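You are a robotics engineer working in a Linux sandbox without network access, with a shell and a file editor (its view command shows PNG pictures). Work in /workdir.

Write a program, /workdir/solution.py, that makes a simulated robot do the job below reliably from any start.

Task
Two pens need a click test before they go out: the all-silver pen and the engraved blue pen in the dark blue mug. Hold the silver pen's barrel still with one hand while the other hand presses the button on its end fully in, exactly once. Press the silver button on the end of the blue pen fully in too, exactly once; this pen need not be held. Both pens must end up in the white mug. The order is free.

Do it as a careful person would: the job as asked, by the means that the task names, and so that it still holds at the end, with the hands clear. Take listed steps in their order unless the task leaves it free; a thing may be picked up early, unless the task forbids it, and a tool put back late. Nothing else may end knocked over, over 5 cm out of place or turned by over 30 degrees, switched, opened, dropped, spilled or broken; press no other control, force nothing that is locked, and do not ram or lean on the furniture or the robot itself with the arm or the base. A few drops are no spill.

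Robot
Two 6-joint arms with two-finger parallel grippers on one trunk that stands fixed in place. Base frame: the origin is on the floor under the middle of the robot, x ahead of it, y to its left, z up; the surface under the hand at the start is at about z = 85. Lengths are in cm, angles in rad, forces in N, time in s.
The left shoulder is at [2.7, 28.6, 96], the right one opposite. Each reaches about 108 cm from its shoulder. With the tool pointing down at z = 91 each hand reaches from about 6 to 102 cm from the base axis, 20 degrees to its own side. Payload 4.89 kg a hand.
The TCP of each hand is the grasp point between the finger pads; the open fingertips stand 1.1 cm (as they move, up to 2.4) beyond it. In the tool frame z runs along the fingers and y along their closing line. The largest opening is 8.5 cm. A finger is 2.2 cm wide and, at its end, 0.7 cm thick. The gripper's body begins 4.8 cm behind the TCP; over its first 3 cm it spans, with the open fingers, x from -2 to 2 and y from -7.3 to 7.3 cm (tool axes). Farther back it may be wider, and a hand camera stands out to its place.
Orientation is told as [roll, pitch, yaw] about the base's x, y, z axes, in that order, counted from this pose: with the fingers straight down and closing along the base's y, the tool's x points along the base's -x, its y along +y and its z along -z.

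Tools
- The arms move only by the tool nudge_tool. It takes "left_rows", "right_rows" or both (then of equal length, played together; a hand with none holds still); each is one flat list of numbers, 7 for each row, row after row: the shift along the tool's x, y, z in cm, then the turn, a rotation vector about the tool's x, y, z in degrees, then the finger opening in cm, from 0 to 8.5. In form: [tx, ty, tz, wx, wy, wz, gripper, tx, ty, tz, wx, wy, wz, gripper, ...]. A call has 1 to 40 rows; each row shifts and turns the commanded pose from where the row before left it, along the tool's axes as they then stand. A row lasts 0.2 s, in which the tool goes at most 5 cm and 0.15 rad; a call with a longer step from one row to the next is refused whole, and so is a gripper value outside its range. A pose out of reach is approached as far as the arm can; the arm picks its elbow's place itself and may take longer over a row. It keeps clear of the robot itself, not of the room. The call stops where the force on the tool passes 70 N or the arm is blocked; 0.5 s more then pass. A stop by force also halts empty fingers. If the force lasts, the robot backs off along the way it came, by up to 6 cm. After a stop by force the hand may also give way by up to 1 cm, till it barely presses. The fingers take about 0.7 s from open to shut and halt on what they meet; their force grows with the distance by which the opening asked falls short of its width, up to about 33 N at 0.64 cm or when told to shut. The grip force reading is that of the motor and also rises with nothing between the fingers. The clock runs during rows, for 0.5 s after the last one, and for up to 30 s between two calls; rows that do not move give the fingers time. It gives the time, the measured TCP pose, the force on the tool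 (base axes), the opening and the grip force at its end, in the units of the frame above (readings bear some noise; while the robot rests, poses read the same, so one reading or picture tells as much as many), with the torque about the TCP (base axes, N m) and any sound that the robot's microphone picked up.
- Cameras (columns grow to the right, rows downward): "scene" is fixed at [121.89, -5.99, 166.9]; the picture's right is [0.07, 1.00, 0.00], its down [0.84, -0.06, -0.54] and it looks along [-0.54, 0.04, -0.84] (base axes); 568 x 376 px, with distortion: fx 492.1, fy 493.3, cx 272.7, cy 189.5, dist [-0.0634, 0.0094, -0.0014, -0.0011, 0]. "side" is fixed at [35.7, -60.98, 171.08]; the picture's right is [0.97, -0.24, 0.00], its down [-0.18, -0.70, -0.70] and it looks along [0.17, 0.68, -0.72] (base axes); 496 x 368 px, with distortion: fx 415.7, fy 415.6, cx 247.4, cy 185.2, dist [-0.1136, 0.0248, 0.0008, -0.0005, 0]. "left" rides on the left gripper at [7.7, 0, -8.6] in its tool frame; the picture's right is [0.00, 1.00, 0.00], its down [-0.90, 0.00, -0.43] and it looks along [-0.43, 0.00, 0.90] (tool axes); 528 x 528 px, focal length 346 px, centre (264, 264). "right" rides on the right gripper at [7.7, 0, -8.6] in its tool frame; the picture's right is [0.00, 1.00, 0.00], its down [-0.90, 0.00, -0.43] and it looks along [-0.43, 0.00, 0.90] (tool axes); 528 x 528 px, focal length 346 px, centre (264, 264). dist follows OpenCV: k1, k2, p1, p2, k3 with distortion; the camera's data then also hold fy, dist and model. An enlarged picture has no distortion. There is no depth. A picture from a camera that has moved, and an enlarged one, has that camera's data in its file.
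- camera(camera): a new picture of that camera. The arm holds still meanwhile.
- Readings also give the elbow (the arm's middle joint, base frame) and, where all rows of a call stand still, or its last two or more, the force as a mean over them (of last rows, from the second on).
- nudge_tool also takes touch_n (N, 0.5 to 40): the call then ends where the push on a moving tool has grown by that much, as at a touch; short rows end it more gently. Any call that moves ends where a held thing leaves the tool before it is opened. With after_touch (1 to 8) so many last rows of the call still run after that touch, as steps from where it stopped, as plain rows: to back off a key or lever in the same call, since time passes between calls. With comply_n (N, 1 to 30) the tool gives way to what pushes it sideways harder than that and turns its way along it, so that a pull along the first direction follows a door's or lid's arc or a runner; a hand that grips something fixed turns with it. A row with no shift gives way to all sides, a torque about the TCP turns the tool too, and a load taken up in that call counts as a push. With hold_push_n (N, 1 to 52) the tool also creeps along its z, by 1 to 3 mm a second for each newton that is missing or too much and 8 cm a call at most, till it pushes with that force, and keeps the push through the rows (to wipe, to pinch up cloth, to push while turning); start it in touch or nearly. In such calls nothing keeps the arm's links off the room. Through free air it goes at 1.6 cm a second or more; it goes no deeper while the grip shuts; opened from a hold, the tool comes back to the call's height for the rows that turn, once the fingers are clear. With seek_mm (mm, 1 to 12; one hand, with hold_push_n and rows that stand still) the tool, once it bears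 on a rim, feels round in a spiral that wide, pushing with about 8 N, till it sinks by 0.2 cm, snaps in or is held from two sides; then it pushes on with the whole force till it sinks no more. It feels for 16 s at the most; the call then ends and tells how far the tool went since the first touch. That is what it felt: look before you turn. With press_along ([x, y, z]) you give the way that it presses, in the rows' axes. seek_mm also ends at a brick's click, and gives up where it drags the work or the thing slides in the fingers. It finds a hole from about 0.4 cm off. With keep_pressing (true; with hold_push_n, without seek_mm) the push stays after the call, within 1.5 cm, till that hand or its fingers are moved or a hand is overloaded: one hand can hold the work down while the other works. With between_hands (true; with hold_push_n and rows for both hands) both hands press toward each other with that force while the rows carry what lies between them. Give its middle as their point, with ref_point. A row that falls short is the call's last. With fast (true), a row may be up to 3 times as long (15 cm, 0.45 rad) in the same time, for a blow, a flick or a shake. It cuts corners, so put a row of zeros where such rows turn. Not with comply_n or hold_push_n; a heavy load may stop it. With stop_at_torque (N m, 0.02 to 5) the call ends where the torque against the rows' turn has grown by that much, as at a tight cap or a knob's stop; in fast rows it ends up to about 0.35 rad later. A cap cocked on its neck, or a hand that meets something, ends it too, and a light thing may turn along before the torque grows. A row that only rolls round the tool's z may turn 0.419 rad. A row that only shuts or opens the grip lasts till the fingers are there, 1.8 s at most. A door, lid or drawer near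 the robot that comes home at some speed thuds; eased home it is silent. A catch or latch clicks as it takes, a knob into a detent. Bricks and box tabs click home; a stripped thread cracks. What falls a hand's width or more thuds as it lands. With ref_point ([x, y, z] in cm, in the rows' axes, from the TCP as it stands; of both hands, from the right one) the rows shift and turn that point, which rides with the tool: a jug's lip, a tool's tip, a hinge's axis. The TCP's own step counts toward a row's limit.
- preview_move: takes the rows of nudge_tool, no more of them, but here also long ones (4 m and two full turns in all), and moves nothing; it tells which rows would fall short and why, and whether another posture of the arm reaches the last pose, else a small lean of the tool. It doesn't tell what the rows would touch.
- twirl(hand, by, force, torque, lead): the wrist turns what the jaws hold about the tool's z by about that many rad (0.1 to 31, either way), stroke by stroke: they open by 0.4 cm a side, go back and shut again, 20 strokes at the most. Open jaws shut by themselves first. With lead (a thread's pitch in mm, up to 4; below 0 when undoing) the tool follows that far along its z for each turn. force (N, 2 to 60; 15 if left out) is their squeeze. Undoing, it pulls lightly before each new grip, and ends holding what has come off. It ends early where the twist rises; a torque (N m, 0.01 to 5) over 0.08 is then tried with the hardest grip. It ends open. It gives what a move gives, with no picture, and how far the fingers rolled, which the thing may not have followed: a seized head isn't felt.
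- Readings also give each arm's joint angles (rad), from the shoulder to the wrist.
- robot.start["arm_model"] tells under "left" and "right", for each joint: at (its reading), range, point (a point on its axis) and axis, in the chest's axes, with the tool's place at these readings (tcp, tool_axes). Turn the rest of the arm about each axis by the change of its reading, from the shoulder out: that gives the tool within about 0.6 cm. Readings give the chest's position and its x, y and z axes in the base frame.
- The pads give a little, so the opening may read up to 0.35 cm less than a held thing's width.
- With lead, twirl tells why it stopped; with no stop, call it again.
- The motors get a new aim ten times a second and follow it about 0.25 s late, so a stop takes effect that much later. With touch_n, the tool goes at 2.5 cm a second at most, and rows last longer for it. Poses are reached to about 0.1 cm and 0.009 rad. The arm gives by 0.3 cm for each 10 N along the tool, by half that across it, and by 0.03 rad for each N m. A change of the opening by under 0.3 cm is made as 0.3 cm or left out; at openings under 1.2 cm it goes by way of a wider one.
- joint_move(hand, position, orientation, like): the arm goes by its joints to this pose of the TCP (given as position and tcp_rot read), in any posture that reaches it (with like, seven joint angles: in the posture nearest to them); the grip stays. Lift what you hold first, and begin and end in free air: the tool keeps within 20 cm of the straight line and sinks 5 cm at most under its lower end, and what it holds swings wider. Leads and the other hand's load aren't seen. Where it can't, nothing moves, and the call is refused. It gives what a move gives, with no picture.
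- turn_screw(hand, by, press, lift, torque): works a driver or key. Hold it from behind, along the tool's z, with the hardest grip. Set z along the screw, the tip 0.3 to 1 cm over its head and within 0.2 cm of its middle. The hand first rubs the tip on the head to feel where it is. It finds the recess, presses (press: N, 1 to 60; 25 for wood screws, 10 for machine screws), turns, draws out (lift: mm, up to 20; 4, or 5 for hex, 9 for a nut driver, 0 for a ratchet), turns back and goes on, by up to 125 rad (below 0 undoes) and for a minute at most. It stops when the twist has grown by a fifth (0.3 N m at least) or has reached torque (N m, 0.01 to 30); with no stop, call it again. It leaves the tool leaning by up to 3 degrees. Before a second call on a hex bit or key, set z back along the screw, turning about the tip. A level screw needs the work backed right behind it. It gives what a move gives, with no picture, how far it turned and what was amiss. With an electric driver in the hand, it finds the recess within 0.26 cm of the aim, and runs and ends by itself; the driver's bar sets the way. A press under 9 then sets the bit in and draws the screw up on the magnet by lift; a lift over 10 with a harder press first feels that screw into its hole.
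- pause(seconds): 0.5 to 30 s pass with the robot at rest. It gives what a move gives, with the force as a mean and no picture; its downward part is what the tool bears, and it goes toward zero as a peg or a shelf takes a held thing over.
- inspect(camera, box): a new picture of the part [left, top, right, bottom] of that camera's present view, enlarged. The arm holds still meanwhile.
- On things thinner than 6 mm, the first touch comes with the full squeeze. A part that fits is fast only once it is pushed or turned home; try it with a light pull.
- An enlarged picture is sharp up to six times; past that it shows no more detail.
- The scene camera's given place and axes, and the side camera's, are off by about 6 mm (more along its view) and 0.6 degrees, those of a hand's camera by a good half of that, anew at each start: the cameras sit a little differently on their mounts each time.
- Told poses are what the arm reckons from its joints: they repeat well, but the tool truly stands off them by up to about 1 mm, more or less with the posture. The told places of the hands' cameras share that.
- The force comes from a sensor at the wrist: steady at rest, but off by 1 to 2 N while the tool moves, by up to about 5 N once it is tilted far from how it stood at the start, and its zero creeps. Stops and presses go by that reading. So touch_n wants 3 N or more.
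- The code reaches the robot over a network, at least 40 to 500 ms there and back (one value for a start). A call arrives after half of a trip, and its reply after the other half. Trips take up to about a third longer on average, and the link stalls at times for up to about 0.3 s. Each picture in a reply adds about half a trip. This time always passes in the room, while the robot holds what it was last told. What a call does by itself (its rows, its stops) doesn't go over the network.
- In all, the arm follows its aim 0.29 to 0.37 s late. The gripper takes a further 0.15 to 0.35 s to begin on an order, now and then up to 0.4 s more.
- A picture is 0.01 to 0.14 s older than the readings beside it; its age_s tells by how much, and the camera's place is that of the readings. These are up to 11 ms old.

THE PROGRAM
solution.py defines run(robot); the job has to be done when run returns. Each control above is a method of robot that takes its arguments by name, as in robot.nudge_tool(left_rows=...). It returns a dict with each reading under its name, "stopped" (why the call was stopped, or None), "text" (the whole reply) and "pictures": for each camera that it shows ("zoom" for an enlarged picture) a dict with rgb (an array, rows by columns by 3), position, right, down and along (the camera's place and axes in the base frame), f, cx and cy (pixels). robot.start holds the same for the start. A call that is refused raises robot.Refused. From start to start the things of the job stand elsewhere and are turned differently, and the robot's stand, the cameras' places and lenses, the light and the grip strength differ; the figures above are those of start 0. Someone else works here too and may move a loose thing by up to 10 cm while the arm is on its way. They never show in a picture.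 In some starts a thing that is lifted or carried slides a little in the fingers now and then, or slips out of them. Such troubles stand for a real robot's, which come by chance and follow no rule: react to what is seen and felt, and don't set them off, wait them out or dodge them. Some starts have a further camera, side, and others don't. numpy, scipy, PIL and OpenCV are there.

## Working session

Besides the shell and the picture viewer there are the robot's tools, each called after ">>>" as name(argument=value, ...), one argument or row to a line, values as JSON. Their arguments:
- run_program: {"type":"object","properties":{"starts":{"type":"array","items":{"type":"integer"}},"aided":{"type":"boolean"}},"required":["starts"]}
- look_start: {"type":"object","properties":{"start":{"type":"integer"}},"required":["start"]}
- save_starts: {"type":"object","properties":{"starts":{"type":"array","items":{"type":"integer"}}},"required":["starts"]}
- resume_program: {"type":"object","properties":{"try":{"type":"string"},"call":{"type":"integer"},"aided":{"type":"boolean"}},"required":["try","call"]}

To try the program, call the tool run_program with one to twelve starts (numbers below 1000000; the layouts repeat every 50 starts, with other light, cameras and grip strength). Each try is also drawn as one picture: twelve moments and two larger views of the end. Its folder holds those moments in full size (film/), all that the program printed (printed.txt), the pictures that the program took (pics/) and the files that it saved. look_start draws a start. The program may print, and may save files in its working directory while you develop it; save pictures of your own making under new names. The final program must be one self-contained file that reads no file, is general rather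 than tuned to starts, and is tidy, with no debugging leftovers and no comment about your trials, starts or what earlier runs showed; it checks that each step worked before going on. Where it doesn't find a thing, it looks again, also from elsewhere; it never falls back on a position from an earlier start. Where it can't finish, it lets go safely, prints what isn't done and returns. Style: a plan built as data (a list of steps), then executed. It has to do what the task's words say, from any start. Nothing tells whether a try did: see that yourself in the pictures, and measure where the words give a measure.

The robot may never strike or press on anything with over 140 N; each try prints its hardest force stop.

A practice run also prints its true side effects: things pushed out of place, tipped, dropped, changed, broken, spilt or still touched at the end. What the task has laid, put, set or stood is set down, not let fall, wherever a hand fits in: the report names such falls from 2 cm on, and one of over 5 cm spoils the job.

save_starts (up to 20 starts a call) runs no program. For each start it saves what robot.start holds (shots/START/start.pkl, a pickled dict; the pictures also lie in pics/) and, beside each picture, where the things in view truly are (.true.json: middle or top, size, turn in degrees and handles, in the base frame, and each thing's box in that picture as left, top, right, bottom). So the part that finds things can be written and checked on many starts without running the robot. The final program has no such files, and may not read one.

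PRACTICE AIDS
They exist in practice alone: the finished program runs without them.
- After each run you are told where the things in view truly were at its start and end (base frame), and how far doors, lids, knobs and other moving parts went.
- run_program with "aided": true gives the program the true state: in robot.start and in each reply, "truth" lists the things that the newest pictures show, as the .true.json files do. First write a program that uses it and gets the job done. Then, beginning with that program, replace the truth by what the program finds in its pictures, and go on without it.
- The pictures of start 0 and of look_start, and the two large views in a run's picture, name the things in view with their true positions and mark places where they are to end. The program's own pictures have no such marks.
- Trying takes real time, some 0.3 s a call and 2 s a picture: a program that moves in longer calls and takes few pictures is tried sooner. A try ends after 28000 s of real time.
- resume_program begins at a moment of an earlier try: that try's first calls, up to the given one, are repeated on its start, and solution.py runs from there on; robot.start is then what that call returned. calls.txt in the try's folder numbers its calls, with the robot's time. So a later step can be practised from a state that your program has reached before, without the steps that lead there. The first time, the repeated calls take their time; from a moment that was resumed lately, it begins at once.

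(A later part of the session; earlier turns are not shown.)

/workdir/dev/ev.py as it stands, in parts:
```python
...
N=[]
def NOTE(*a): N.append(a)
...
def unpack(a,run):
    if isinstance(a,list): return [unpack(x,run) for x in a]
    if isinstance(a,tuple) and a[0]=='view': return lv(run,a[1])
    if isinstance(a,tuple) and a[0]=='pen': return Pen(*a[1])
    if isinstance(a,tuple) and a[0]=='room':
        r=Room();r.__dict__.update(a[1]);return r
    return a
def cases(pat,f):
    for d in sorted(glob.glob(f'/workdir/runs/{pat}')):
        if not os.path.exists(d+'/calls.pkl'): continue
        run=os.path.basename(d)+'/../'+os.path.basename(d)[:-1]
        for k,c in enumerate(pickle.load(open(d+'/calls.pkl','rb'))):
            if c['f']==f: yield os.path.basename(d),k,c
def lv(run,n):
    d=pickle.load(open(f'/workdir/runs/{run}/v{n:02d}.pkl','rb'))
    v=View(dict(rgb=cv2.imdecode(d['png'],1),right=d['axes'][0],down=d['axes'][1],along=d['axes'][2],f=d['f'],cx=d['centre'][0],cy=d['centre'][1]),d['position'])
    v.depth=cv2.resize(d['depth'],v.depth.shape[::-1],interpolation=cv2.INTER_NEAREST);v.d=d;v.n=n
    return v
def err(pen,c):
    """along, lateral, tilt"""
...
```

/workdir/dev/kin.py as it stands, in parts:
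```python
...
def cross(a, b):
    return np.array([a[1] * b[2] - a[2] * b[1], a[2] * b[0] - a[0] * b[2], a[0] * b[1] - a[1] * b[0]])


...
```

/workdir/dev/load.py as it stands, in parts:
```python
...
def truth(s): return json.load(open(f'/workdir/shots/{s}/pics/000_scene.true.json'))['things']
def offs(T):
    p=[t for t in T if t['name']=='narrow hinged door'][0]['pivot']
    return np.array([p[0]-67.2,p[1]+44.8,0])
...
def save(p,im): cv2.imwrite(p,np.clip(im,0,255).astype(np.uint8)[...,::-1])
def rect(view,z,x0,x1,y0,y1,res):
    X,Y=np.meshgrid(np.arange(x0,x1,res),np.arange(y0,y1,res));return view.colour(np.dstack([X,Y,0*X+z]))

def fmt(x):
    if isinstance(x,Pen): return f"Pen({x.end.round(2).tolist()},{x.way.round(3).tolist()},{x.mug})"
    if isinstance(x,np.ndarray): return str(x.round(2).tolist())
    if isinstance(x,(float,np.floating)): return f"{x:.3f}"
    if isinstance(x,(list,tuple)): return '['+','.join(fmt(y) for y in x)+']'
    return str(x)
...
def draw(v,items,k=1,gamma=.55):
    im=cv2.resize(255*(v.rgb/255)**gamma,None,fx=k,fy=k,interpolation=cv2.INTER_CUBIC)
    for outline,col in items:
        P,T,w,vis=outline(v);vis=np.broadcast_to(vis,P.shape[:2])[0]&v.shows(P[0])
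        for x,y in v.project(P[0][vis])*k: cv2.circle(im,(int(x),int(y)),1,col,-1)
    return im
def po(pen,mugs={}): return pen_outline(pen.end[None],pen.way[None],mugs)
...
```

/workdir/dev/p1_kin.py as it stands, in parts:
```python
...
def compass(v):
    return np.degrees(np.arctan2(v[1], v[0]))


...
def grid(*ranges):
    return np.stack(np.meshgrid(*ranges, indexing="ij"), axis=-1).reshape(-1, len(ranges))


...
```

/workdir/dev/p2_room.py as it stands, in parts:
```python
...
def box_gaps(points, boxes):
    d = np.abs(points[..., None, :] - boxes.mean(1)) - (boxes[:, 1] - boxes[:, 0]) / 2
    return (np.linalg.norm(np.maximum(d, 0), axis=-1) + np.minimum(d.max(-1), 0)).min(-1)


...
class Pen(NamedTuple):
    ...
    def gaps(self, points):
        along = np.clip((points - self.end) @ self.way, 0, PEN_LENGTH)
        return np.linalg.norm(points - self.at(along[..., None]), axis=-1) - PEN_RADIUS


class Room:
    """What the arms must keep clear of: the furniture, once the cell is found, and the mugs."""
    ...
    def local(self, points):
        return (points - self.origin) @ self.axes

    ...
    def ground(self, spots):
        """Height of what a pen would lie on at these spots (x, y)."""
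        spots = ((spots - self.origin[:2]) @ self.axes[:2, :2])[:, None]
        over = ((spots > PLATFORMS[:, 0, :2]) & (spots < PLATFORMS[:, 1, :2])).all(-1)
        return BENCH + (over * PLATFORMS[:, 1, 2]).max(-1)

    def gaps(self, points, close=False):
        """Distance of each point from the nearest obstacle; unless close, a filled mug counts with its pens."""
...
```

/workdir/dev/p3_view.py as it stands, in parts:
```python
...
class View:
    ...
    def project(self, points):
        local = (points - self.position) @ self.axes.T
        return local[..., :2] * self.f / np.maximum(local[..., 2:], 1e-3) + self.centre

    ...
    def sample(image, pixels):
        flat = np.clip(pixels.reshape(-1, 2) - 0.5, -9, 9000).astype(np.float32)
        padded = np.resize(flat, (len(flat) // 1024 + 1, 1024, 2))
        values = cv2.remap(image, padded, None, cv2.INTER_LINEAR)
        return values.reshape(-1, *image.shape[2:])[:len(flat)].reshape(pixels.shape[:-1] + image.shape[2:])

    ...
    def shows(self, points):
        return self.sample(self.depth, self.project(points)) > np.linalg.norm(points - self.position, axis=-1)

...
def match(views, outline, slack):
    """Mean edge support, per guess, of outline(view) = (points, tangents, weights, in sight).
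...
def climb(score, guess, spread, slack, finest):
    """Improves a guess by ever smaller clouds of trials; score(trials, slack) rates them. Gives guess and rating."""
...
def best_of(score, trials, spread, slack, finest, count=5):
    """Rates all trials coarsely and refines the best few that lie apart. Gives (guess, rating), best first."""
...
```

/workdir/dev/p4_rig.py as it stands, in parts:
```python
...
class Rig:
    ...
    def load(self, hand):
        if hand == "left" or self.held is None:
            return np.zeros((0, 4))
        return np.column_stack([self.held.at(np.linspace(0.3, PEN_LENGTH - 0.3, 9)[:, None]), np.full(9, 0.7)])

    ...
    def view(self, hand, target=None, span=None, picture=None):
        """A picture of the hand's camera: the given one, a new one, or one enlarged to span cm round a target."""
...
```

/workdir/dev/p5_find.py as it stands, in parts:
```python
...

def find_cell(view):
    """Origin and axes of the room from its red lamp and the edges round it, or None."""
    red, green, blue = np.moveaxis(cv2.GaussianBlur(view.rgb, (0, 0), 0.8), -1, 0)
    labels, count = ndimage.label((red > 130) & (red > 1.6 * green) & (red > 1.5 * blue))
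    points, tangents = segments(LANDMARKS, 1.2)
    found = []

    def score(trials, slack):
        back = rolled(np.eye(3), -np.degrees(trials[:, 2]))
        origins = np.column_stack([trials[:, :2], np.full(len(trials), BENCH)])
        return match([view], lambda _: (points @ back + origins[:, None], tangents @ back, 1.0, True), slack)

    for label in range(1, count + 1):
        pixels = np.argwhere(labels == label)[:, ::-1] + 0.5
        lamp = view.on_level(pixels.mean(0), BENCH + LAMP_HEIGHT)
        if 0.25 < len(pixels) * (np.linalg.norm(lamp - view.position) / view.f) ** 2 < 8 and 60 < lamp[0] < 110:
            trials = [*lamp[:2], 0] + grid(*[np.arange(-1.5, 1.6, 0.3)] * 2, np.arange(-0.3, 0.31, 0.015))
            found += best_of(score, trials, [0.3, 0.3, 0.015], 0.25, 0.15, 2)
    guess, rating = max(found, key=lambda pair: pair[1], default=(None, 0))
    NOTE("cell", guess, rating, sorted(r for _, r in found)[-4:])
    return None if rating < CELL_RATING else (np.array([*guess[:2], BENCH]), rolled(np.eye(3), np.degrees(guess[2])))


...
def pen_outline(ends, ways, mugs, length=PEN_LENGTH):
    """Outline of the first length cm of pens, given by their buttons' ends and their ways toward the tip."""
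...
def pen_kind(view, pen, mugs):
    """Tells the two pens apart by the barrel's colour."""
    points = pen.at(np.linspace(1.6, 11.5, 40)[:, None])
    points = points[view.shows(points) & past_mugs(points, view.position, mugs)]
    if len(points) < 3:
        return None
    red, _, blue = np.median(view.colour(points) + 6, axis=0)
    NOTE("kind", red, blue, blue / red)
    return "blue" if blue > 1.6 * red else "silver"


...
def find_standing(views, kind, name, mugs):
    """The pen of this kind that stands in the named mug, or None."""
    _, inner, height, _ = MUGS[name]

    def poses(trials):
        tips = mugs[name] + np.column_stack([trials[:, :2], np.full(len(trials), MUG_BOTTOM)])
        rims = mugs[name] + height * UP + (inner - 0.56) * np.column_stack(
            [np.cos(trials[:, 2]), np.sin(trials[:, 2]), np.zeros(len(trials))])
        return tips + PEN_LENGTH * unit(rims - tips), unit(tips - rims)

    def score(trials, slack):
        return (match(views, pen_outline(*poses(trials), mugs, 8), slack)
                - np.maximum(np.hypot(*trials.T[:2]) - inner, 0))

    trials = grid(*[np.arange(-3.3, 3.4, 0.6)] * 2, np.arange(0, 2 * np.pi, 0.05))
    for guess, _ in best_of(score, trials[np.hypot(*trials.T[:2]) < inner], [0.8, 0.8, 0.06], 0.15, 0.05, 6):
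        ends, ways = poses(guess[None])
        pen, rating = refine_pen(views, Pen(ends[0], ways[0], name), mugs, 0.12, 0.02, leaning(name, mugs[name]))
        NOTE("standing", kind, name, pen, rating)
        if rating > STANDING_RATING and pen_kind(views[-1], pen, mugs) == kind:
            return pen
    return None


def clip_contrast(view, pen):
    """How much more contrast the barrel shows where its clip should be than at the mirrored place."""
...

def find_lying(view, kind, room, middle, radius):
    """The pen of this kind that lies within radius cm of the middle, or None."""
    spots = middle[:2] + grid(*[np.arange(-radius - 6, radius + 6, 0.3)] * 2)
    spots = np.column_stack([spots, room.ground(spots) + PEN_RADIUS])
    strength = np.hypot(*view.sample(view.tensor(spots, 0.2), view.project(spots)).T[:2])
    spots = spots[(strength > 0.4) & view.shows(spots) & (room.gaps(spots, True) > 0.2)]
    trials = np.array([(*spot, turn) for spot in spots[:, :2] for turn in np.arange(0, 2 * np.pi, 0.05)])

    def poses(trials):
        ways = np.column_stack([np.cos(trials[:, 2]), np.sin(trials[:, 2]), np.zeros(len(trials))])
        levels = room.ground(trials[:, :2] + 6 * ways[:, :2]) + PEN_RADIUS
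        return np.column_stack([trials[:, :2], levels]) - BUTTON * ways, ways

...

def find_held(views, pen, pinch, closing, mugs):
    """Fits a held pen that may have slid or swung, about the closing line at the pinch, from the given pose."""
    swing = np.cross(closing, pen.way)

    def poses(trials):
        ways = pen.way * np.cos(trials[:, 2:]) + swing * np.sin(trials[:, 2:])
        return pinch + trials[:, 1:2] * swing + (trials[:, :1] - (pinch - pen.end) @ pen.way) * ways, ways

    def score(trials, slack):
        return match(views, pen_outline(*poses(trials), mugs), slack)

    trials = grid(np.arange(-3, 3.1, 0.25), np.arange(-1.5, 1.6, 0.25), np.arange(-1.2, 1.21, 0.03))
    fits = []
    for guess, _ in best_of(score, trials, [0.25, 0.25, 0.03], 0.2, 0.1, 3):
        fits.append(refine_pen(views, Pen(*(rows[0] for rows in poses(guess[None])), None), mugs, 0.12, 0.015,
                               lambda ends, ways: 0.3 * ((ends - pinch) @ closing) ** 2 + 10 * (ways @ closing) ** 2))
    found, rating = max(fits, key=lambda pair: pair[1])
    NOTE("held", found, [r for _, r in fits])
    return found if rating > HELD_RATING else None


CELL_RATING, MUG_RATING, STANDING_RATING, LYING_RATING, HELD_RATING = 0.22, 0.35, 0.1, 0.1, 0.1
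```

View /workdir/v/f.png

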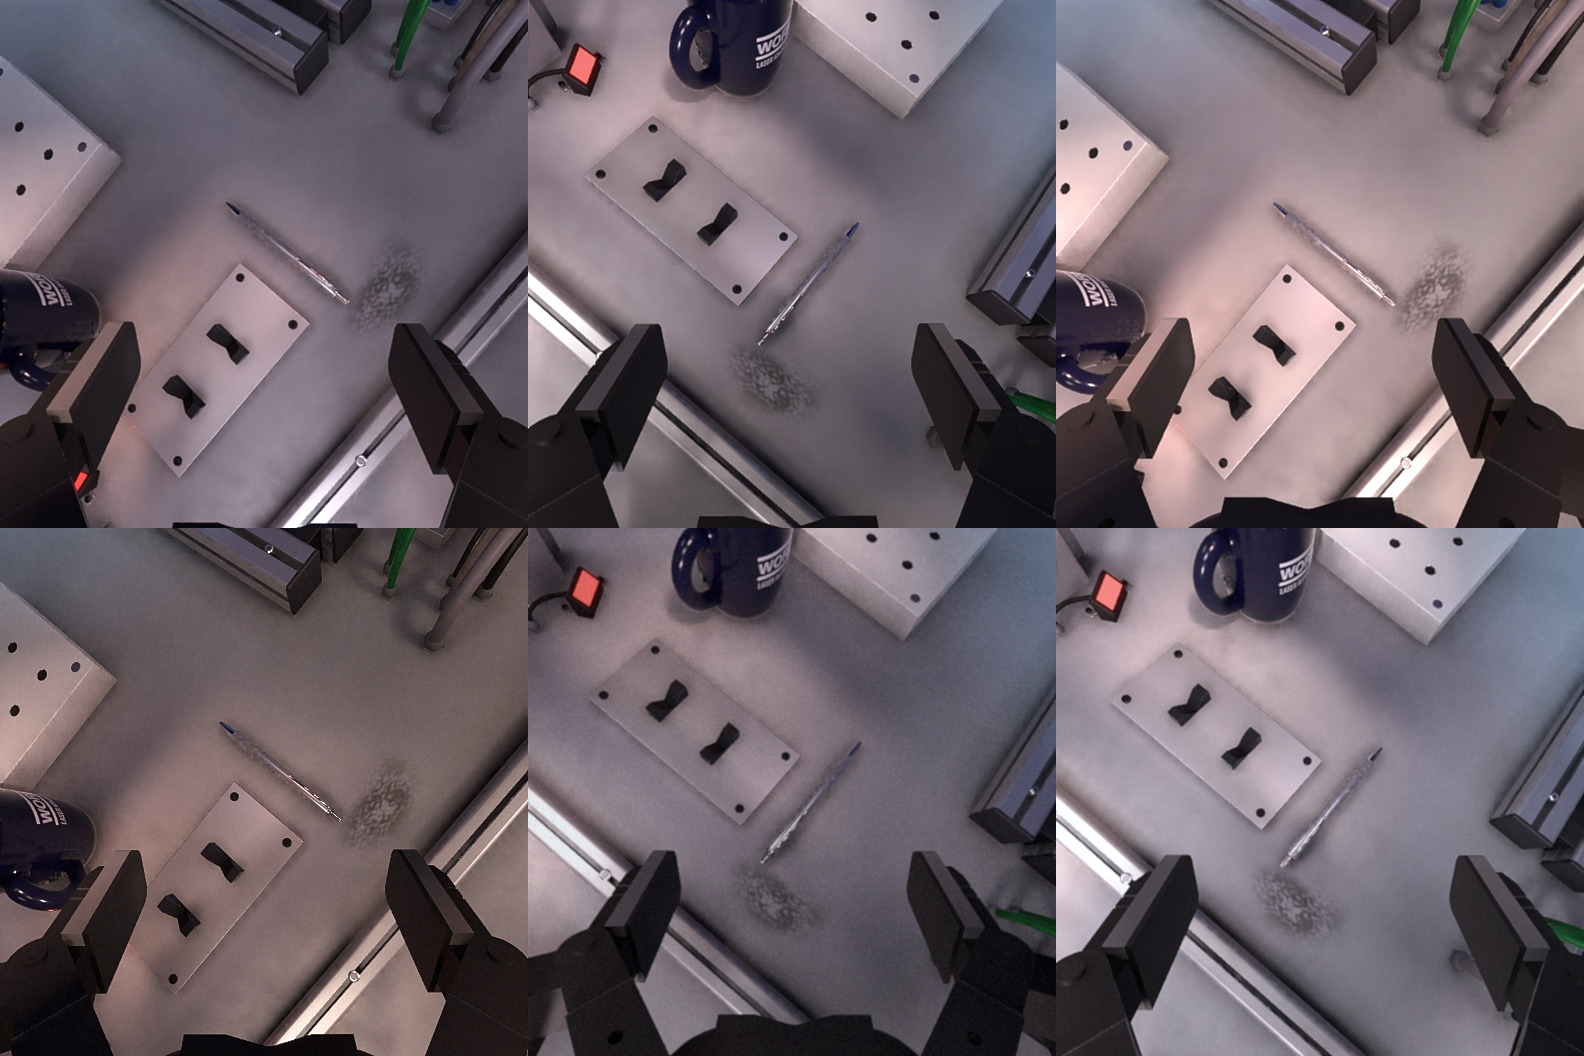

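```bash
cd /workdir/dev; cat > t3.py <<'E'
exec(open('ev.py').read())
ims=[]
seen=set()
for run,k,c in cases('011*','find_lying'):
    if run in seen: continue
    seen.add(run)
    v,kind,room,mid,rad=unpack(c['a'],run)
    im=rect(v,85.5,mid[0]-20,mid[0]+20,mid[1]-20,mid[1]+20,0.1)
    L=(np.log(cv2.GaussianBlur(im,(0,0),0.8)+20)-np.log(20))/np.log(275/20)*255
    bg=cv2.medianBlur(L.astype(np.uint8),31)
    a=np.abs(L-bg).mean(2)
    a=cv2.GaussianBlur(a,(0,0),2)
    print(np.median(a))
    b=a/(a+3*np.median(a))
    ims.append(np.dstack([b*255]*3))
save('/workdir/v/f.png',np.vstack([np.hstack(ims[:3]),np.hstack(ims[3:6])]))
E
python t3.py
```

```text
1.473010712759554
1.60523985133795
1.4111782542531661
1.6453738021572901
1.811834890253211
1.506453643953266
```

View /workdir/v/f.png

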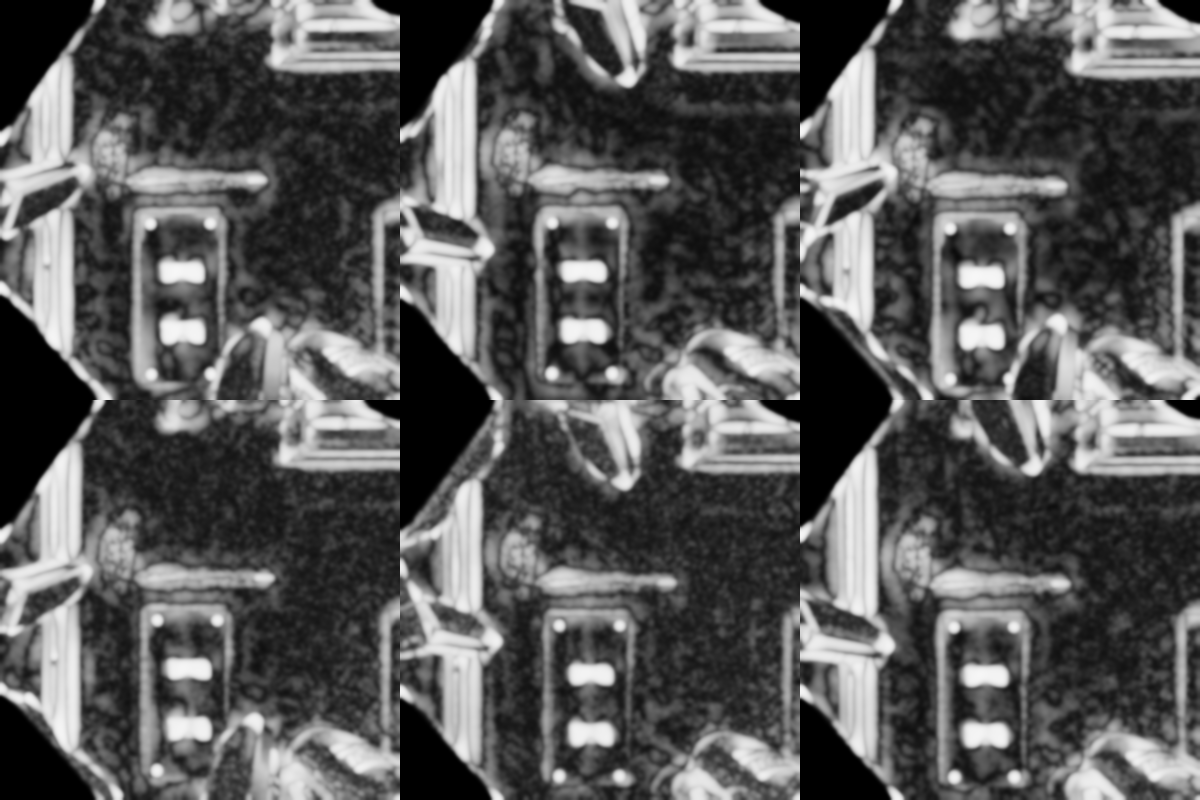

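```bash
cd /workdir/dev; python - <<'E'
s=open('p5_find.py').read()
a=s.index('def find_lying');b=s.index('def find_held')
new='''def streak_picture(view, distance):
    """Per pixel, how far things of a pen's width differ from their ground (0 to 1), and how much darker they are."""
    scale = view.f / distance
    image = 95 * np.log(cv2.GaussianBlur(view.rgb, (0, 0), 0.06 * scale) / 20 + 1)
    odd = image - cv2.medianBlur(image.astype(np.uint8), 2 * int(1.5 * scale) + 1) - 0.5
    busy, dark = (cv2.GaussianBlur(layer.mean(2), (0, 0), 0.12 * scale) for layer in (np.abs(odd), -odd))
    usual = 3 * np.median(busy)
    return np.dstack([busy / (busy + usual), dark / (np.abs(dark) + 4 * usual)]).astype(np.float32)


def find_lying(view, kind, room, middle, radius):
    """The pen of this kind that lies within radius cm of the middle, or None."""
    streaks = streak_picture(view, np.linalg.norm(middle - view.position))

    def poses(trials):
        ways = np.column_stack([np.cos(trials[:, 2]), np.sin(trials[:, 2]), np.zeros(len(trials))])
        levels = room.ground(trials[:, :2] - 6 * ways[:, :2]) + PEN_RADIUS
        return np.column_stack([trials[:, :2], levels]) - CONE * ways, ways

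    def streak(trials):
        ends, ways = poses(trials)
        points = ends[:, None] + STREAK[:, :1] * ways[:, None] + STREAK[:, 1:2] * np.cross(UP, ways)[:, None]
        values = view.sample(streaks, view.project(points)) - [0.25, 0]
        return (values * STREAK[:, 2:] * view.shows(points)[..., None]).sum((1, 2))

    def score(trials, slack):
        return streak(trials) + EDGEW * match([view], pen_outline(*poses(trials), room.mugs), slack)

    spots = middle[:2] + grid(*[np.arange(-radius - 6, radius + 6, 0.25)] * 2)
    spots = np.column_stack([spots, room.ground(spots) + PEN_RADIUS])
    spots = spots[(view.sample(streaks, view.project(spots))[:, 0] > 0.5) & view.shows(spots)]
    spots, turns = spots[room.gaps(spots, True) > 0.2, :2], np.arange(0, 2 * np.pi, 0.04)
    trials = np.column_stack([np.repeat(spots, len(turns), axis=0), np.tile(turns, len(spots))])
    ends, ways = poses(trials)
    trials = trials[np.linalg.norm(ends + 7 * ways - middle, axis=1) < radius]
    if not len(trials):
        return None
    found = []
    for guess, _ in best_of(lambda trials, _: streak(trials), trials, [0.25, 0.25, 0.03], 0, 0, 8):
        guess, rating = climb(score, guess, [0.15, 0.15, 0.012], 0.1, 0.04)
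        pen = Pen(*(rows[0] for rows in poses(guess[None])), None)
        free = room.gaps(pen.at(np.arange(1, 13)[:, None]), True).min() > 0
        NOTE("lying", pen, rating, streak(guess[None])[0], clip_contrast(view, pen), free)
        if rating > LYING_RATING and free and pen_kind(view, pen, room.mugs) == kind:
            found.append((rating, pen))
    return max(found, key=lambda pair: pair[0], default=(0, None))[1]


'''
s=s[:a]+new+s[b:]
s=s.replace('''

def find_cell''','''
# A lying pen from above as (distance from the button's end, offset sideways, weight of contrast, weight of darkness).
CONE = 12.8
STREAK = np.array([(s, side, 1 / 40, 0) for s in np.arange(1.5, 12.5, 0.55) for side in (-0.25, 0.25)]
                  + [(s, side, -1 / 30, 0) for s in np.arange(0.5, 14, 1.0) for side in (-1.4, 1.4)]
                  + [(s, 0, 0.05, 0) for s in (0.3, 0.8)] + [(s, 0, 0.04, 0.12) for s in (12.5, 12.85, 13.2)]
                  + [(s, 0, -0.12, -0.08) for s in (14.4, 15.0)] + [(s, 0, -0.06, 0) for s in (-0.7, -1.3)])
EDGEW = 0.5


def find_cell''',1)
open('p5_find.py','w').write(s)
E
cat > t2.py <<'E'
exec(open('ev.py').read())
from multiprocessing import Pool
LYING_RATING=-9
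def one(a):
    run,k,c=a
    v,kind,room,mid,rad=unpack(c['a'],run);s=int(run.split('start')[1]);tr=np.array([76.3,-13.1,85.5])+offs(truth(s%50))
    if rad<5: rad=2
    N.clear();t=time.time();pen=find_lying(v,kind,room,mid,rad);t=time.time()-t
    L=sorted([n for n in N if n[0]=='lying'],key=lambda n:-n[2])
    near=np.linalg.norm(tr+[7,0,0]-mid)<rad;vis=v.shows(tr+np.arange(0,14)[:,None]*np.array([1,0,0])).mean()
    T=[n for n in L if np.linalg.norm(n[1].end-tr)<1.5 and n[1].way[0]>.95];F=[n for n in L if not(np.linalg.norm(n[1].end-tr)<2.5 and n[1].way[0]>.95) and n[-1]]
    return f"{run} {k} r{rad} near {near} vis {vis:.1f} t {t:.1f} "+(f"TRUE {fmt(T[0][1].end-tr)} {np.degrees(T[0][1].way[1]):.1f} {fmt(T[0][2:5])}" if T else '')+(f" F {fmt(F[0][1].end[:2]-tr[:2])} {compass(F[0][1].way):.0f} {fmt(F[0][2:5])}" if F else '')
with Pool(2) as p:
    for l in p.map(one,list(cases(sys.argv[1],'find_lying'))): print(l)
E
time python t2.py '01[01]*'
```

```text
011_start1 4 r15 near True vis 1.0 t 3.4 TRUE [0.05, -0.03, 0.0] -0.8 [0.932,0.828,1.200] F [14.77, 0.09] -177 [0.715,0.653,-0.592]
011_start1 5 r2 near False vis 0.0 t 0.8 
011_start1 6 r15 near False vis 1.0 t 3.0  F [0.77, 6.37] 89 [0.891,0.818,-0.102]
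011_start1 7 r2 near False vis 0.0 t 0.9 
011_start1 8 r15 near False vis 1.0 t 2.9  F [0.77, 6.32] 89 [0.887,0.820,-0.129]
011_start1 9 r2 near False vis 0.0 t 0.9 
011_start1 10 r15 near False vis 1.0 t 3.6  F [-9.35, -5.54] -90 [0.821,0.761,0.146]
011_start1 11 r2 near False vis 0.0 t 0.8 
011_start10 4 r15 near True vis 1.0 t 3.2 TRUE [-0.1, 0.11, 0.0] -0.6 [0.946,0.821,1.246] F [14.88, 0.34] -176 [0.779,0.694,-0.689]
011_start10 5 r2 near False vis 0.2 t 0.8 
011_start10 6 r15 near True vis 0.7 t 2.6 TRUE [1.11, -0.0, 0.0] -7.2 [0.656,0.586,0.689]
011_start10 7 r15 near False vis 0.5 t 1.6 
011_start10 8 r15 near False vis 0.1 t 1.6 
011_start11 4 r15 near True vis 1.0 t 3.6 TRUE [0.07, -0.4, 0.0] 1.4 [0.964,0.862,0.974] F [14.82, 0.45] -175 [0.794,0.725,-0.538]
011_start11 5 r2 near False vis 0.1 t 0.9 
011_start11 6 r15 near True vis 0.5 t 3.7  F [0.69, 16.85] -90 [0.859,0.792,0.013]
011_start11 7 r2 near False vis 0.0 t 0.8 
011_start11 8 r15 near False vis 0.6 t 3.3  F [0.85, 12.78] -89 [0.685,0.616,0.623]
011_start11 9 r15 near False vis 0.5 t 1.7 
011_start11 10 r2 near False vis 0.0 t 0.8  F [-9.54, -3.76] -90 [0.491,0.440,0.145]
011_start12 4 r15 near True vis 1.0 t 3.2 TRUE [0.12, 0.01, 0.0] -0.4 [0.897,0.811,1.213] F [13.68, -0.08] 179 [0.677,0.628,-1.211]
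011_start12 5 r2 near False vis 0.1 t 0.9 
011_start12 6 r15 near True vis 0.7 t 3.1 TRUE [-0.29, 0.22, 0.0] -0.8 [0.603,0.531,0.845] F [0.65, 17.03] -91 [0.657,0.618,0.035]
011_start12 7 r2 near False vis 0.1 t 0.8 
011_start12 8 r15 near True vis 1.0 t 3.1 TRUE [0.19, -0.3, 0.0] 2.5 [0.894,0.820,0.945] F [14.63, 0.21] -177 [0.792,0.725,-0.515]
011_start12 9 r2 near False vis 0.3 t 0.9 
011_start12 10 r15 near True vis 1.0 t 3.4 TRUE [0.14, -0.57, 0.0] 2.0 [0.871,0.776,1.175] F [-5.48, -8.99] -90 [0.904,0.838,-0.021]
011_start3 4 r15 near True vis 1.0 t 2.6 TRUE [0.25, -0.46, 0.0] 1.7 [0.834,0.744,1.082] F [14.76, -0.15] -178 [0.710,0.640,-0.790]
011_start3 5 r2 near False vis 0.2 t 0.9 
011_start3 6 r15 near True vis 1.0 t 3.0 TRUE [0.54, -0.81, 0.0] 3.3 [0.754,0.695,0.911] F [14.88, 0.01] -177 [0.664,0.612,-0.517]
011_start3 7 r2 near False vis 0.0 t 0.9  F [-6.08, -18.78] 90 [0.922,0.845,-0.153]
011_start3 8 r15 near False vis 0.6 t 2.9  F [-5.35, -16.06] -93 [0.653,0.592,-0.277]
011_start3 9 r15 near False vis 0.3 t 1.9 
011_start9 4 r15 near True vis 1.0 t 3.2 TRUE [-0.05, -0.05, 0.0] -0.7 [0.895,0.778,1.105] F [14.92, 0.08] -176 [0.736,0.668,-0.537]
011_start9 5 r2 near False vis 0.0 t 0.9 
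011_start9 6 r15 near False vis 0.8 t 3.0  F [0.76, 12.8] -90 [0.654,0.646,0.100]
011_start9 7 r15 near False vis 0.4 t 1.7 
011_start9 8 r15 near False vis 0.4 t 1.8  F [-5.88, -15.16] -89 [0.586,0.502,-0.218]
real	0m41.188s
user	1m14.008s
sys	0m5.500s
```

```bash
cd /workdir/dev; python - <<'E'
s=open('p5_find.py').read()
s=s.replace('''        return (values * STREAK[:, 2:] * view.shows(points)[..., None]).sum((1, 2))
''','''        crowded = np.clip(2 - room.gaps(ends + 6 * ways, True), 0, 1)
        return (values * STREAK[:, 2:] * view.shows(points)[..., None]).sum((1, 2)) - 0.25 * crowded
''')
s=s.replace("np.arange(-radius - 6, radius + 6, 0.25)] * 2)\n    spots = np.column_stack([spots, room.ground(spots) + PEN_RADIUS])\n    spots = spots[(view.sample(streaks","np.arange(-radius - 6, radius + 6, 0.3)] * 2)\n    spots = np.column_stack([spots, room.ground(spots) + PEN_RADIUS])\n    spots = spots[(view.sample(streaks")
s=s.replace("np.arange(0, 2 * np.pi, 0.04)\n","np.arange(0, 2 * np.pi, 0.05)\n")
s=s.replace('''        free = room.gaps(pen.at(np.arange(1, 13)[:, None]), True).min() > 0
''','''        free = room.gaps(pen.at(np.arange(1, 13)[:, None]), True).min() > -0.5
        rating += 0.15 * np.clip(clip_contrast(view, pen), -1, 1)
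''')
s=s.replace("= 0.22, 0.35, 0.1, 0.1, 0.1","= 0.22, 0.35, 0.2, 0.75, 0.18")
open('p5_find.py','w').write(s)
E
time python t2.py '01[01]*' | grep -v 't 0.. $'; cat > t3.py <<'E'
exec(open('ev.py').read())
print([os.path.basename(f) for f in sorted(glob.glob('/workdir/runs/010_start0/v*.pkl'))])
E
python t3.py; grep -n "VIEW\|STEP" ../runs/010_start0/log.txt
```

```text
011_start1 4 r15 near True vis 1.0 t 2.4 TRUE [0.05, -0.03, 0.0] -0.8 [0.832,0.578,1.197] F [1.74, 19.53] -94 [0.436,0.357,0.077]
011_start1 6 r15 near False vis 1.0 t 2.1  F [0.77, 6.37] 89 [0.627,0.568,-0.099]
011_start1 8 r15 near False vis 1.0 t 2.1  F [0.77, 6.33] 89 [0.617,0.570,-0.129]
011_start1 10 r15 near False vis 1.0 t 2.5 TRUE [0.22, -0.27, 0.0] -0.3 [0.702,0.502,0.892] F [1.32, 16.86] -92 [0.601,0.436,0.660]
011_start1 11 r2 near False vis 0.0 t 0.9  F [-8.67, 25.79] -94 [0.092,0.153,-0.398]
011_start10 4 r15 near True vis 1.0 t 2.3 TRUE [-0.1, 0.11, 0.0] -0.6 [0.846,0.572,1.243] F [14.87, 0.34] -176 [0.424,0.444,-0.695]
011_start10 6 r15 near True vis 0.7 t 1.9 TRUE [1.11, 0.0, 0.0] -7.2 [0.510,0.336,0.690] F [-5.74, -25.66] 89 [0.497,0.377,0.126]
011_start10 7 r15 near False vis 0.5 t 1.4  F [-5.91, -14.36] -87 [0.405,0.329,-0.046]
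011_start10 8 r15 near False vis 0.1 t 1.3 
011_start11 4 r15 near True vis 1.0 t 2.5 TRUE [0.08, -0.4, 0.0] 1.4 [0.860,0.612,0.973] F [14.83, 0.47] -175 [0.465,0.474,-0.525]
011_start11 6 r15 near True vis 0.5 t 2.8  F [0.69, 16.85] -90 [0.611,0.542,0.013]
011_start11 8 r15 near False vis 0.6 t 2.4  F [0.85, 12.78] -89 [0.529,0.366,0.625]
011_start11 9 r15 near False vis 0.5 t 1.4 
011_start11 10 r2 near False vis 0.0 t 0.9  F [-9.54, -3.76] -90 [0.264,0.190,0.148]
011_start12 4 r15 near True vis 1.0 t 2.5 TRUE [0.12, 0.01, 0.0] -0.4 [0.797,0.560,1.213] F [1.26, 16.93] -91 [0.448,0.368,0.336]
011_start12 6 r15 near True vis 0.7 t 2.6  F [0.46, 13.1] -89 [0.414,0.366,0.278]
011_start12 7 r2 near False vis 0.1 t 1.0 
011_start12 8 r15 near True vis 1.0 t 2.4 TRUE [0.19, -0.31, 0.0] 2.5 [0.785,0.570,0.944] F [14.63, 0.21] -177 [0.465,0.476,-0.505]
011_start12 9 r2 near False vis 0.3 t 0.9  F [-6.12, -3.7] 90 [0.410,0.304,-0.004]
011_start12 10 r15 near True vis 1.0 t 2.3 TRUE [0.17, -0.57, 0.0] 2.0 [0.770,0.527,1.175] F [-5.48, -8.99] -90 [0.652,0.588,-0.018]
011_start3 4 r15 near True vis 1.0 t 2.0 TRUE [0.24, -0.45, 0.0] 1.7 [0.734,0.494,1.082] F [14.59, -0.17] -178 [0.328,0.391,-0.852]
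011_start3 5 r2 near False vis 0.2 t 0.9  F [-6.32, 6.58] -89 [0.277,0.168,0.106]
011_start3 6 r15 near True vis 1.0 t 2.2 TRUE [0.54, -0.81, 0.0] 3.2 [0.642,0.445,0.918] F [-5.4, -5.59] -91 [0.377,0.313,-0.067]
011_start3 7 r2 near False vis 0.0 t 1.0  F [-6.07, -7.44] -90 [0.651,0.555,0.119]
011_start3 8 r15 near False vis 0.6 t 2.2  F [-5.77, -12.44] -89 [0.330,0.294,-0.336]
011_start3 9 r15 near False vis 0.3 t 1.6 
011_start9 4 r15 near True vis 1.0 t 2.5 TRUE [-0.06, -0.05, 0.0] -0.7 [0.796,0.529,1.103] F [1.26, 16.61] -91 [0.441,0.418,-0.000]
011_start9 6 r15 near False vis 0.8 t 2.2  F [-5.79, -26.84] 89 [0.430,0.300,0.255]
011_start9 7 r15 near False vis 0.4 t 1.4  F [-5.88, -15.11] -89 [0.319,0.282,-0.247]
011_start9 8 r15 near False vis 0.4 t 1.4 
['v01.pkl', 'v02.pkl', 'v03.pkl', 'v04.pkl', 'v05.pkl', 'v06.pkl', 'v07.pkl', 'v08.pkl', 'v09.pkl', 'v10.pkl', 'v11.pkl', 'v12.pkl', 'v13.pkl', 'v14.pkl', 'v15.pkl', 'v16.pkl', 'v17.pkl', 'v18.pkl', 'v19.pkl', 'v20.pkl', 'v21.pkl', 'v22.pkl', 'v23.pkl', 'v24.pkl', 'v25.pkl', 'v26.pkl', 'v27.pkl', 'v28.pkl', 'v29.pkl', 'v30.pkl', 'v31.pkl', 'v32.pkl', 'v33.pkl', 'v34.pkl', 'v35.pkl', 'v36.pkl']
1:STEP find the cell and the white mug
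4:   VIEW 1 left [35.61, 19.25, 132.15] [0.43, -0.0, -0.9] f 346
5:   VIEW 2 right [45.34, -31.39, 127.03] [0.43, -0.0, -0.9] f 346
8:STEP click the blue pen
12:   VIEW 3 right [59.4, -13.09, 113.1] [0.74, 0.35, -0.57] f 346
15:   VIEW 4 right [81.62, 3.91, 118.84] [0.5, 0.04, -0.87] f 346
17:   VIEW 5 right [81.62, 3.91, 118.84] [0.5, 0.04, -0.87] f 960
19:   VIEW 6 right [81.53, 5.95, 111.62] [0.64, -0.06, -0.76] f 346
21:   VIEW 7 right [81.53, 5.95, 111.62] [0.64, -0.06, -0.76] f 742
27:   VIEW 8 right [87.71, -1.25, 112.81] [0.73, 0.03, -0.69] f 1184
38:STEP take the blue pen
41:   VIEW 9 right [81.45, 3.93, 118.73] [0.5, 0.04, -0.87] f 346
43:   VIEW 10 right [81.45, 3.93, 118.73] [0.5, 0.04, -0.87] f 960
45:   VIEW 11 right [81.57, 5.88, 111.61] [0.64, -0.05, -0.77] f 346
47:   VIEW 12 right [81.57, 5.88, 111.61] [0.64, -0.05, -0.77] f 742
54:   VIEW 13 right [88.3, -1.26, 112.43] [0.67, 0.04, -0.74] f 1200
62:STEP put the blue pen in the white mug
66:   VIEW 14 left [36.95, 26.14, 120.36] [0.22, -0.79, -0.57] f 346
67:   VIEW 15 left [36.95, 26.14, 120.36] [0.22, -0.79, -0.57] f 742
68:   VIEW 16 right [44.98, 1.94, 125.09] [0.62, 0.17, -0.77] f 837
82:   VIEW 17 left [41.49, 15.4, 115.75] [0.1, -0.57, -0.82] f 346
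84:   VIEW 18 left [41.49, 15.4, 115.75] [0.1, -0.57, -0.82] f 921
86:   VIEW 19 left [29.19, 0.67, 115.81] [0.57, -0.0, -0.82] f 346
88:   VIEW 20 left [29.19, 0.67, 115.81] [0.57, -0.0, -0.82] f 921
92:STEP take the silver pen
96:   VIEW 21 right [75.68, -10.82, 113.96] [0.26, -0.02, -0.97] f 346
127:   VIEW 22 right [71.44, -12.96, 103.18] [0.43, -0.0, -0.9] f 604
162:STEP click the silver pen
169:   VIEW 23 left [35.48, -4.73, 114.56] [0.87, 0.24, -0.43] f 346
170:   VIEW 24 left [35.48, -4.73, 114.56] [0.87, 0.23, -0.43] f 666
171:   VIEW 25 right [54.38, 4.67, 117.69] [0.05, -0.09, -0.99] f 814
184:STEP put the silver pen in the white mug
190:   VIEW 26 left [37.3, 26.17, 120.35] [0.21, -0.79, -0.57] f 346
191:   VIEW 27 left [37.3, 26.17, 120.35] [0.21, -0.79, -0.57] f 852
192:   VIEW 28 right [42.73, -5.99, 121.9] [0.69, 0.28, -0.67] f 780
206:   VIEW 29 left [41.56, 15.31, 115.77] [0.1, -0.56, -0.82] f 346
208:   VIEW 30 left [41.56, 15.31, 115.77] [0.1, -0.57, -0.82] f 921
210:   VIEW 31 left [29.21, 0.72, 115.72] [0.57, -0.0, -0.82] f 346
212:   VIEW 32 left [29.21, 0.72, 115.72] [0.57, -0.0, -0.82] f 912
219:   VIEW 33 left [41.35, 15.53, 115.82] [0.1, -0.56, -0.82] f 346
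221:   VIEW 34 left [41.35, 15.53, 115.82] [0.1, -0.56, -0.82] f 921
223:   VIEW 35 left [29.15, 0.58, 115.77] [0.57, 0.0, -0.82] f 346
225:   VIEW 36 left [29.15, 0.58, 115.77] [0.57, 0.0, -0.82] f 921
229:STEP take the hands clear
real	0m33.719s
user	0m59.712s
sys	0m4.134s
```

```bash
cd /workdir/dev; python - <<'E'
s=open('p5_find.py').read()
s=s.replace("np.clip(2 - room.gaps(ends + 6 * ways, True), 0, 1)","np.clip(2 - box_gaps(room.local(ends + 6 * ways), FURNITURE[1:]), 0, 1)")
open('p5_find.py','w').write(s)
E
time python t2.py '01[01]*' | grep 'TRUE'; cat > t3.py <<'E'
exec(open('ev.py').read())
v=lv('010_start0',22);room=Room();room.origin=v.d['origin'];room.mugs=v.d['mugs']
for EDGEW in(.5,1,2,4):
    N.clear();p=find_lying(v,'silver',room,np.array([83.3,-13.1,85.5]),2);print(fmt(p),fmt(max(n[2] for n in N if n[0]=='lying')))
save('/workdir/v/f.png',np.hstack([draw(v,[(po(p),(0,255,0))],1),cv2.resize(np.dstack([streak_picture(v,21)[...,0]*255]*3),v.rgb.shape[1::-1])]))
E
python t3.py; grep TRUTH ../runs/010_start0/log.txt
```

```text
011_start1 4 r15 near True vis 1.0 t 2.4 TRUE [0.05, -0.03, 0.0] -0.8 [1.082,0.828,1.197] F [-3.28, -7.24] 64 [0.666,0.545,0.762]
011_start1 10 r15 near False vis 1.0 t 2.6 TRUE [0.23, -0.27, 0.0] -0.3 [0.953,0.752,0.893] F [-2.19, -3.27] 34 [0.716,0.568,1.265]
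011_start10 4 r15 near True vis 1.0 t 2.3 TRUE [-0.1, 0.11, 0.0] -0.6 [1.096,0.821,1.246] F [14.88, 0.34] -176 [0.675,0.694,-0.691]
011_start10 6 r15 near True vis 0.7 t 1.9 TRUE [1.11, 0.0, 0.0] -7.2 [0.760,0.586,0.690] F [-3.42, -7.21] 63 [0.657,0.562,0.704]
011_start11 4 r15 near True vis 1.0 t 2.3 TRUE [0.08, -0.4, 0.0] 1.4 [1.110,0.862,0.973] F [14.83, 0.47] -175 [0.715,0.724,-0.525]
011_start12 4 r15 near True vis 1.0 t 2.4 TRUE [0.12, 0.01, 0.0] -0.4 [1.047,0.810,1.213] F [8.44, -0.21] -179 [0.699,0.531,1.370]
011_start12 6 r15 near True vis 0.7 t 2.4 TRUE [-0.29, 0.22, 0.0] -0.8 [0.730,0.531,0.845] F [-2.24, -2.87] 35 [0.656,0.516,1.287]
011_start12 8 r15 near True vis 1.0 t 2.1 TRUE [0.19, -0.31, 0.0] 2.5 [1.035,0.820,0.944] F [14.63, 0.21] -177 [0.715,0.726,-0.505]
011_start12 10 r15 near True vis 1.0 t 2.4 TRUE [0.15, -0.57, 0.0] 2.0 [1.020,0.777,1.171] F [-5.48, -8.99] -90 [0.652,0.588,-0.018]
011_start3 4 r15 near True vis 1.0 t 1.9 TRUE [0.24, -0.45, 0.0] 1.7 [0.984,0.744,1.082] F [14.75, -0.15] -178 [0.592,0.640,-0.789]
011_start3 6 r15 near True vis 1.0 t 2.0 TRUE [0.54, -0.81, 0.0] 3.2 [0.892,0.695,0.918] F [-2.0, -3.16] 35 [0.657,0.518,0.820]
011_start9 4 r15 near True vis 1.0 t 2.0 TRUE [-0.06, -0.05, 0.0] -0.7 [1.046,0.779,1.103] F [14.92, 0.08] -176 [0.655,0.668,-0.539]
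Pen([76.17, -13.08, 85.5],[1.0, -0.002, 0.0],None) 1.074
Pen([76.17, -13.08, 85.5],[1.0, -0.002, 0.0],None) 1.239
Pen([76.17, -13.08, 85.5],[1.0, -0.001, 0.0],None) 1.567
Pen([76.17, -13.08, 85.5],[1.0, -0.001, 0.0],None) 2.225
   TRUTH blue centre err [0.52, -0.16, 0.2] button err [-0.32, -0.1, 0.51] along -0.403 tilt err 5.933
   TRUTH buttons [([97.0, 1.9, 96.5], 0.46), ([97.0, 1.9, 96.5], 0.46)]
   TRUTH blue centre err [0.55, -0.22, 0.06] button err [-0.09, -0.12, 0.26] along -0.253 tilt err 4.344
   TRUTH blue centre err [0.53, -0.01, 0.41] button err [0.21, -0.09, 0.52] along -0.547 tilt err 1.662
   TRUTH blue centre err [0.52, -0.14, 0.5] button err [0.15, -0.1, 0.64] along -0.653 tilt err 1.407
   TRUTH blue centre err [0.25, -0.02, -0.18] button err [-0.07, 0.01, 0.01] along 0.034 tilt err 1.192
   TRUTH silver centre err [-0.15, -0.09, -0.2] button err [-0.1, -0.02, 0.0] along -0.099 tilt err 0.653
   TRUTH silver centre err [-0.1, 0.02, -0.2] button err [-0.05, -0.01, 0.0] along -0.054 tilt err 0.275
   TRUTH silver centre err [-0.06, 0.18, 0.06] button err [-0.08, 0.02, 0.42] along -0.194 tilt err 2.204
   TRUTH buttons [([55.5, 2.8, 105.4], 0.35), ([48.4, 0.5, 96.6], -0.0), ([55.5, 2.9, 105.4], 0.35), ([48.4, 0.5, 96.6], -0.0)]
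   TRUTH silver centre err [0.37, -0.1, -0.11] button err [0.09, -0.08, -0.0] along -0.030 tilt err 0.256
   TRUTH silver centre err [0.35, 0.0, -0.1] button err [0.09, 0.01, 0.05] along -0.074 tilt err 0.336
   TRUTH blue centre err [0.34, -0.32, -0.21] button err [0.05, 0.01, -0.02] along -0.014 tilt err 2.478
   TRUTH silver centre err [0.16, -0.21, -0.2] button err [0.14, 0.07, -0.15] along 0.046 tilt err 0.791
real	0m31.610s
user	0m55.876s
sys	0m4.367s
```

View /workdir/v/f.png

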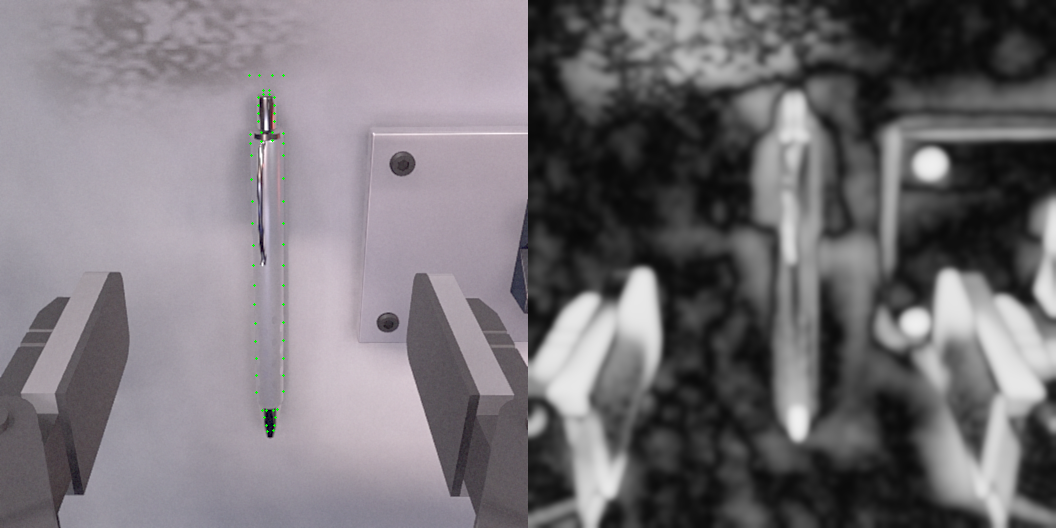

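```bash
cd /workdir/dev; sed -i 's/= 0.22, 0.35, 0.2, 0.75, 0.18/= 0.22, 0.35, 0.15, 0.8, 0.18/; s/blue > 1.6 \* red/blue > 1.35 * red/' p5_find.py; cat > t3.py <<'E'
exec(open('ev.py').read())
ims=[]
for run,k,f in(('011_start3',3,'find_standing'),('011_start1',1,'find_standing'),('011_start9',2,'find_held')):
    c=pickle.load(open(f'/workdir/runs/{run}/calls.pkl','rb'))[k];a=unpack(c['a'],run)
    N.clear();p=globals()[f](*a);print(run,fmt(p),fmt(err(p,c)))
    ims.append(np.vstack([cv2.resize(draw(v,[(po(p,a[-1]),(0,255,0))],1),(528,528)) for v in a[0]]))
save('/workdir/v/f.png',np.hstack(ims))
E
python t3.py
```

```text
011_start3 Pen([64.91, -7.84, 98.05],[-0.085, -0.424, -0.902],white) [0.22, 1.23, 13.97]
011_start1 Pen([86.75, 6.02, 97.58],[-0.139, 0.466, -0.874],blue) [-0.23, 0.45, 7.7]
011_start9 Pen([57.1, -31.22, 115.37],[-0.187, -0.182, -0.965],None) [-0.63, 0.81, 2.08]
```

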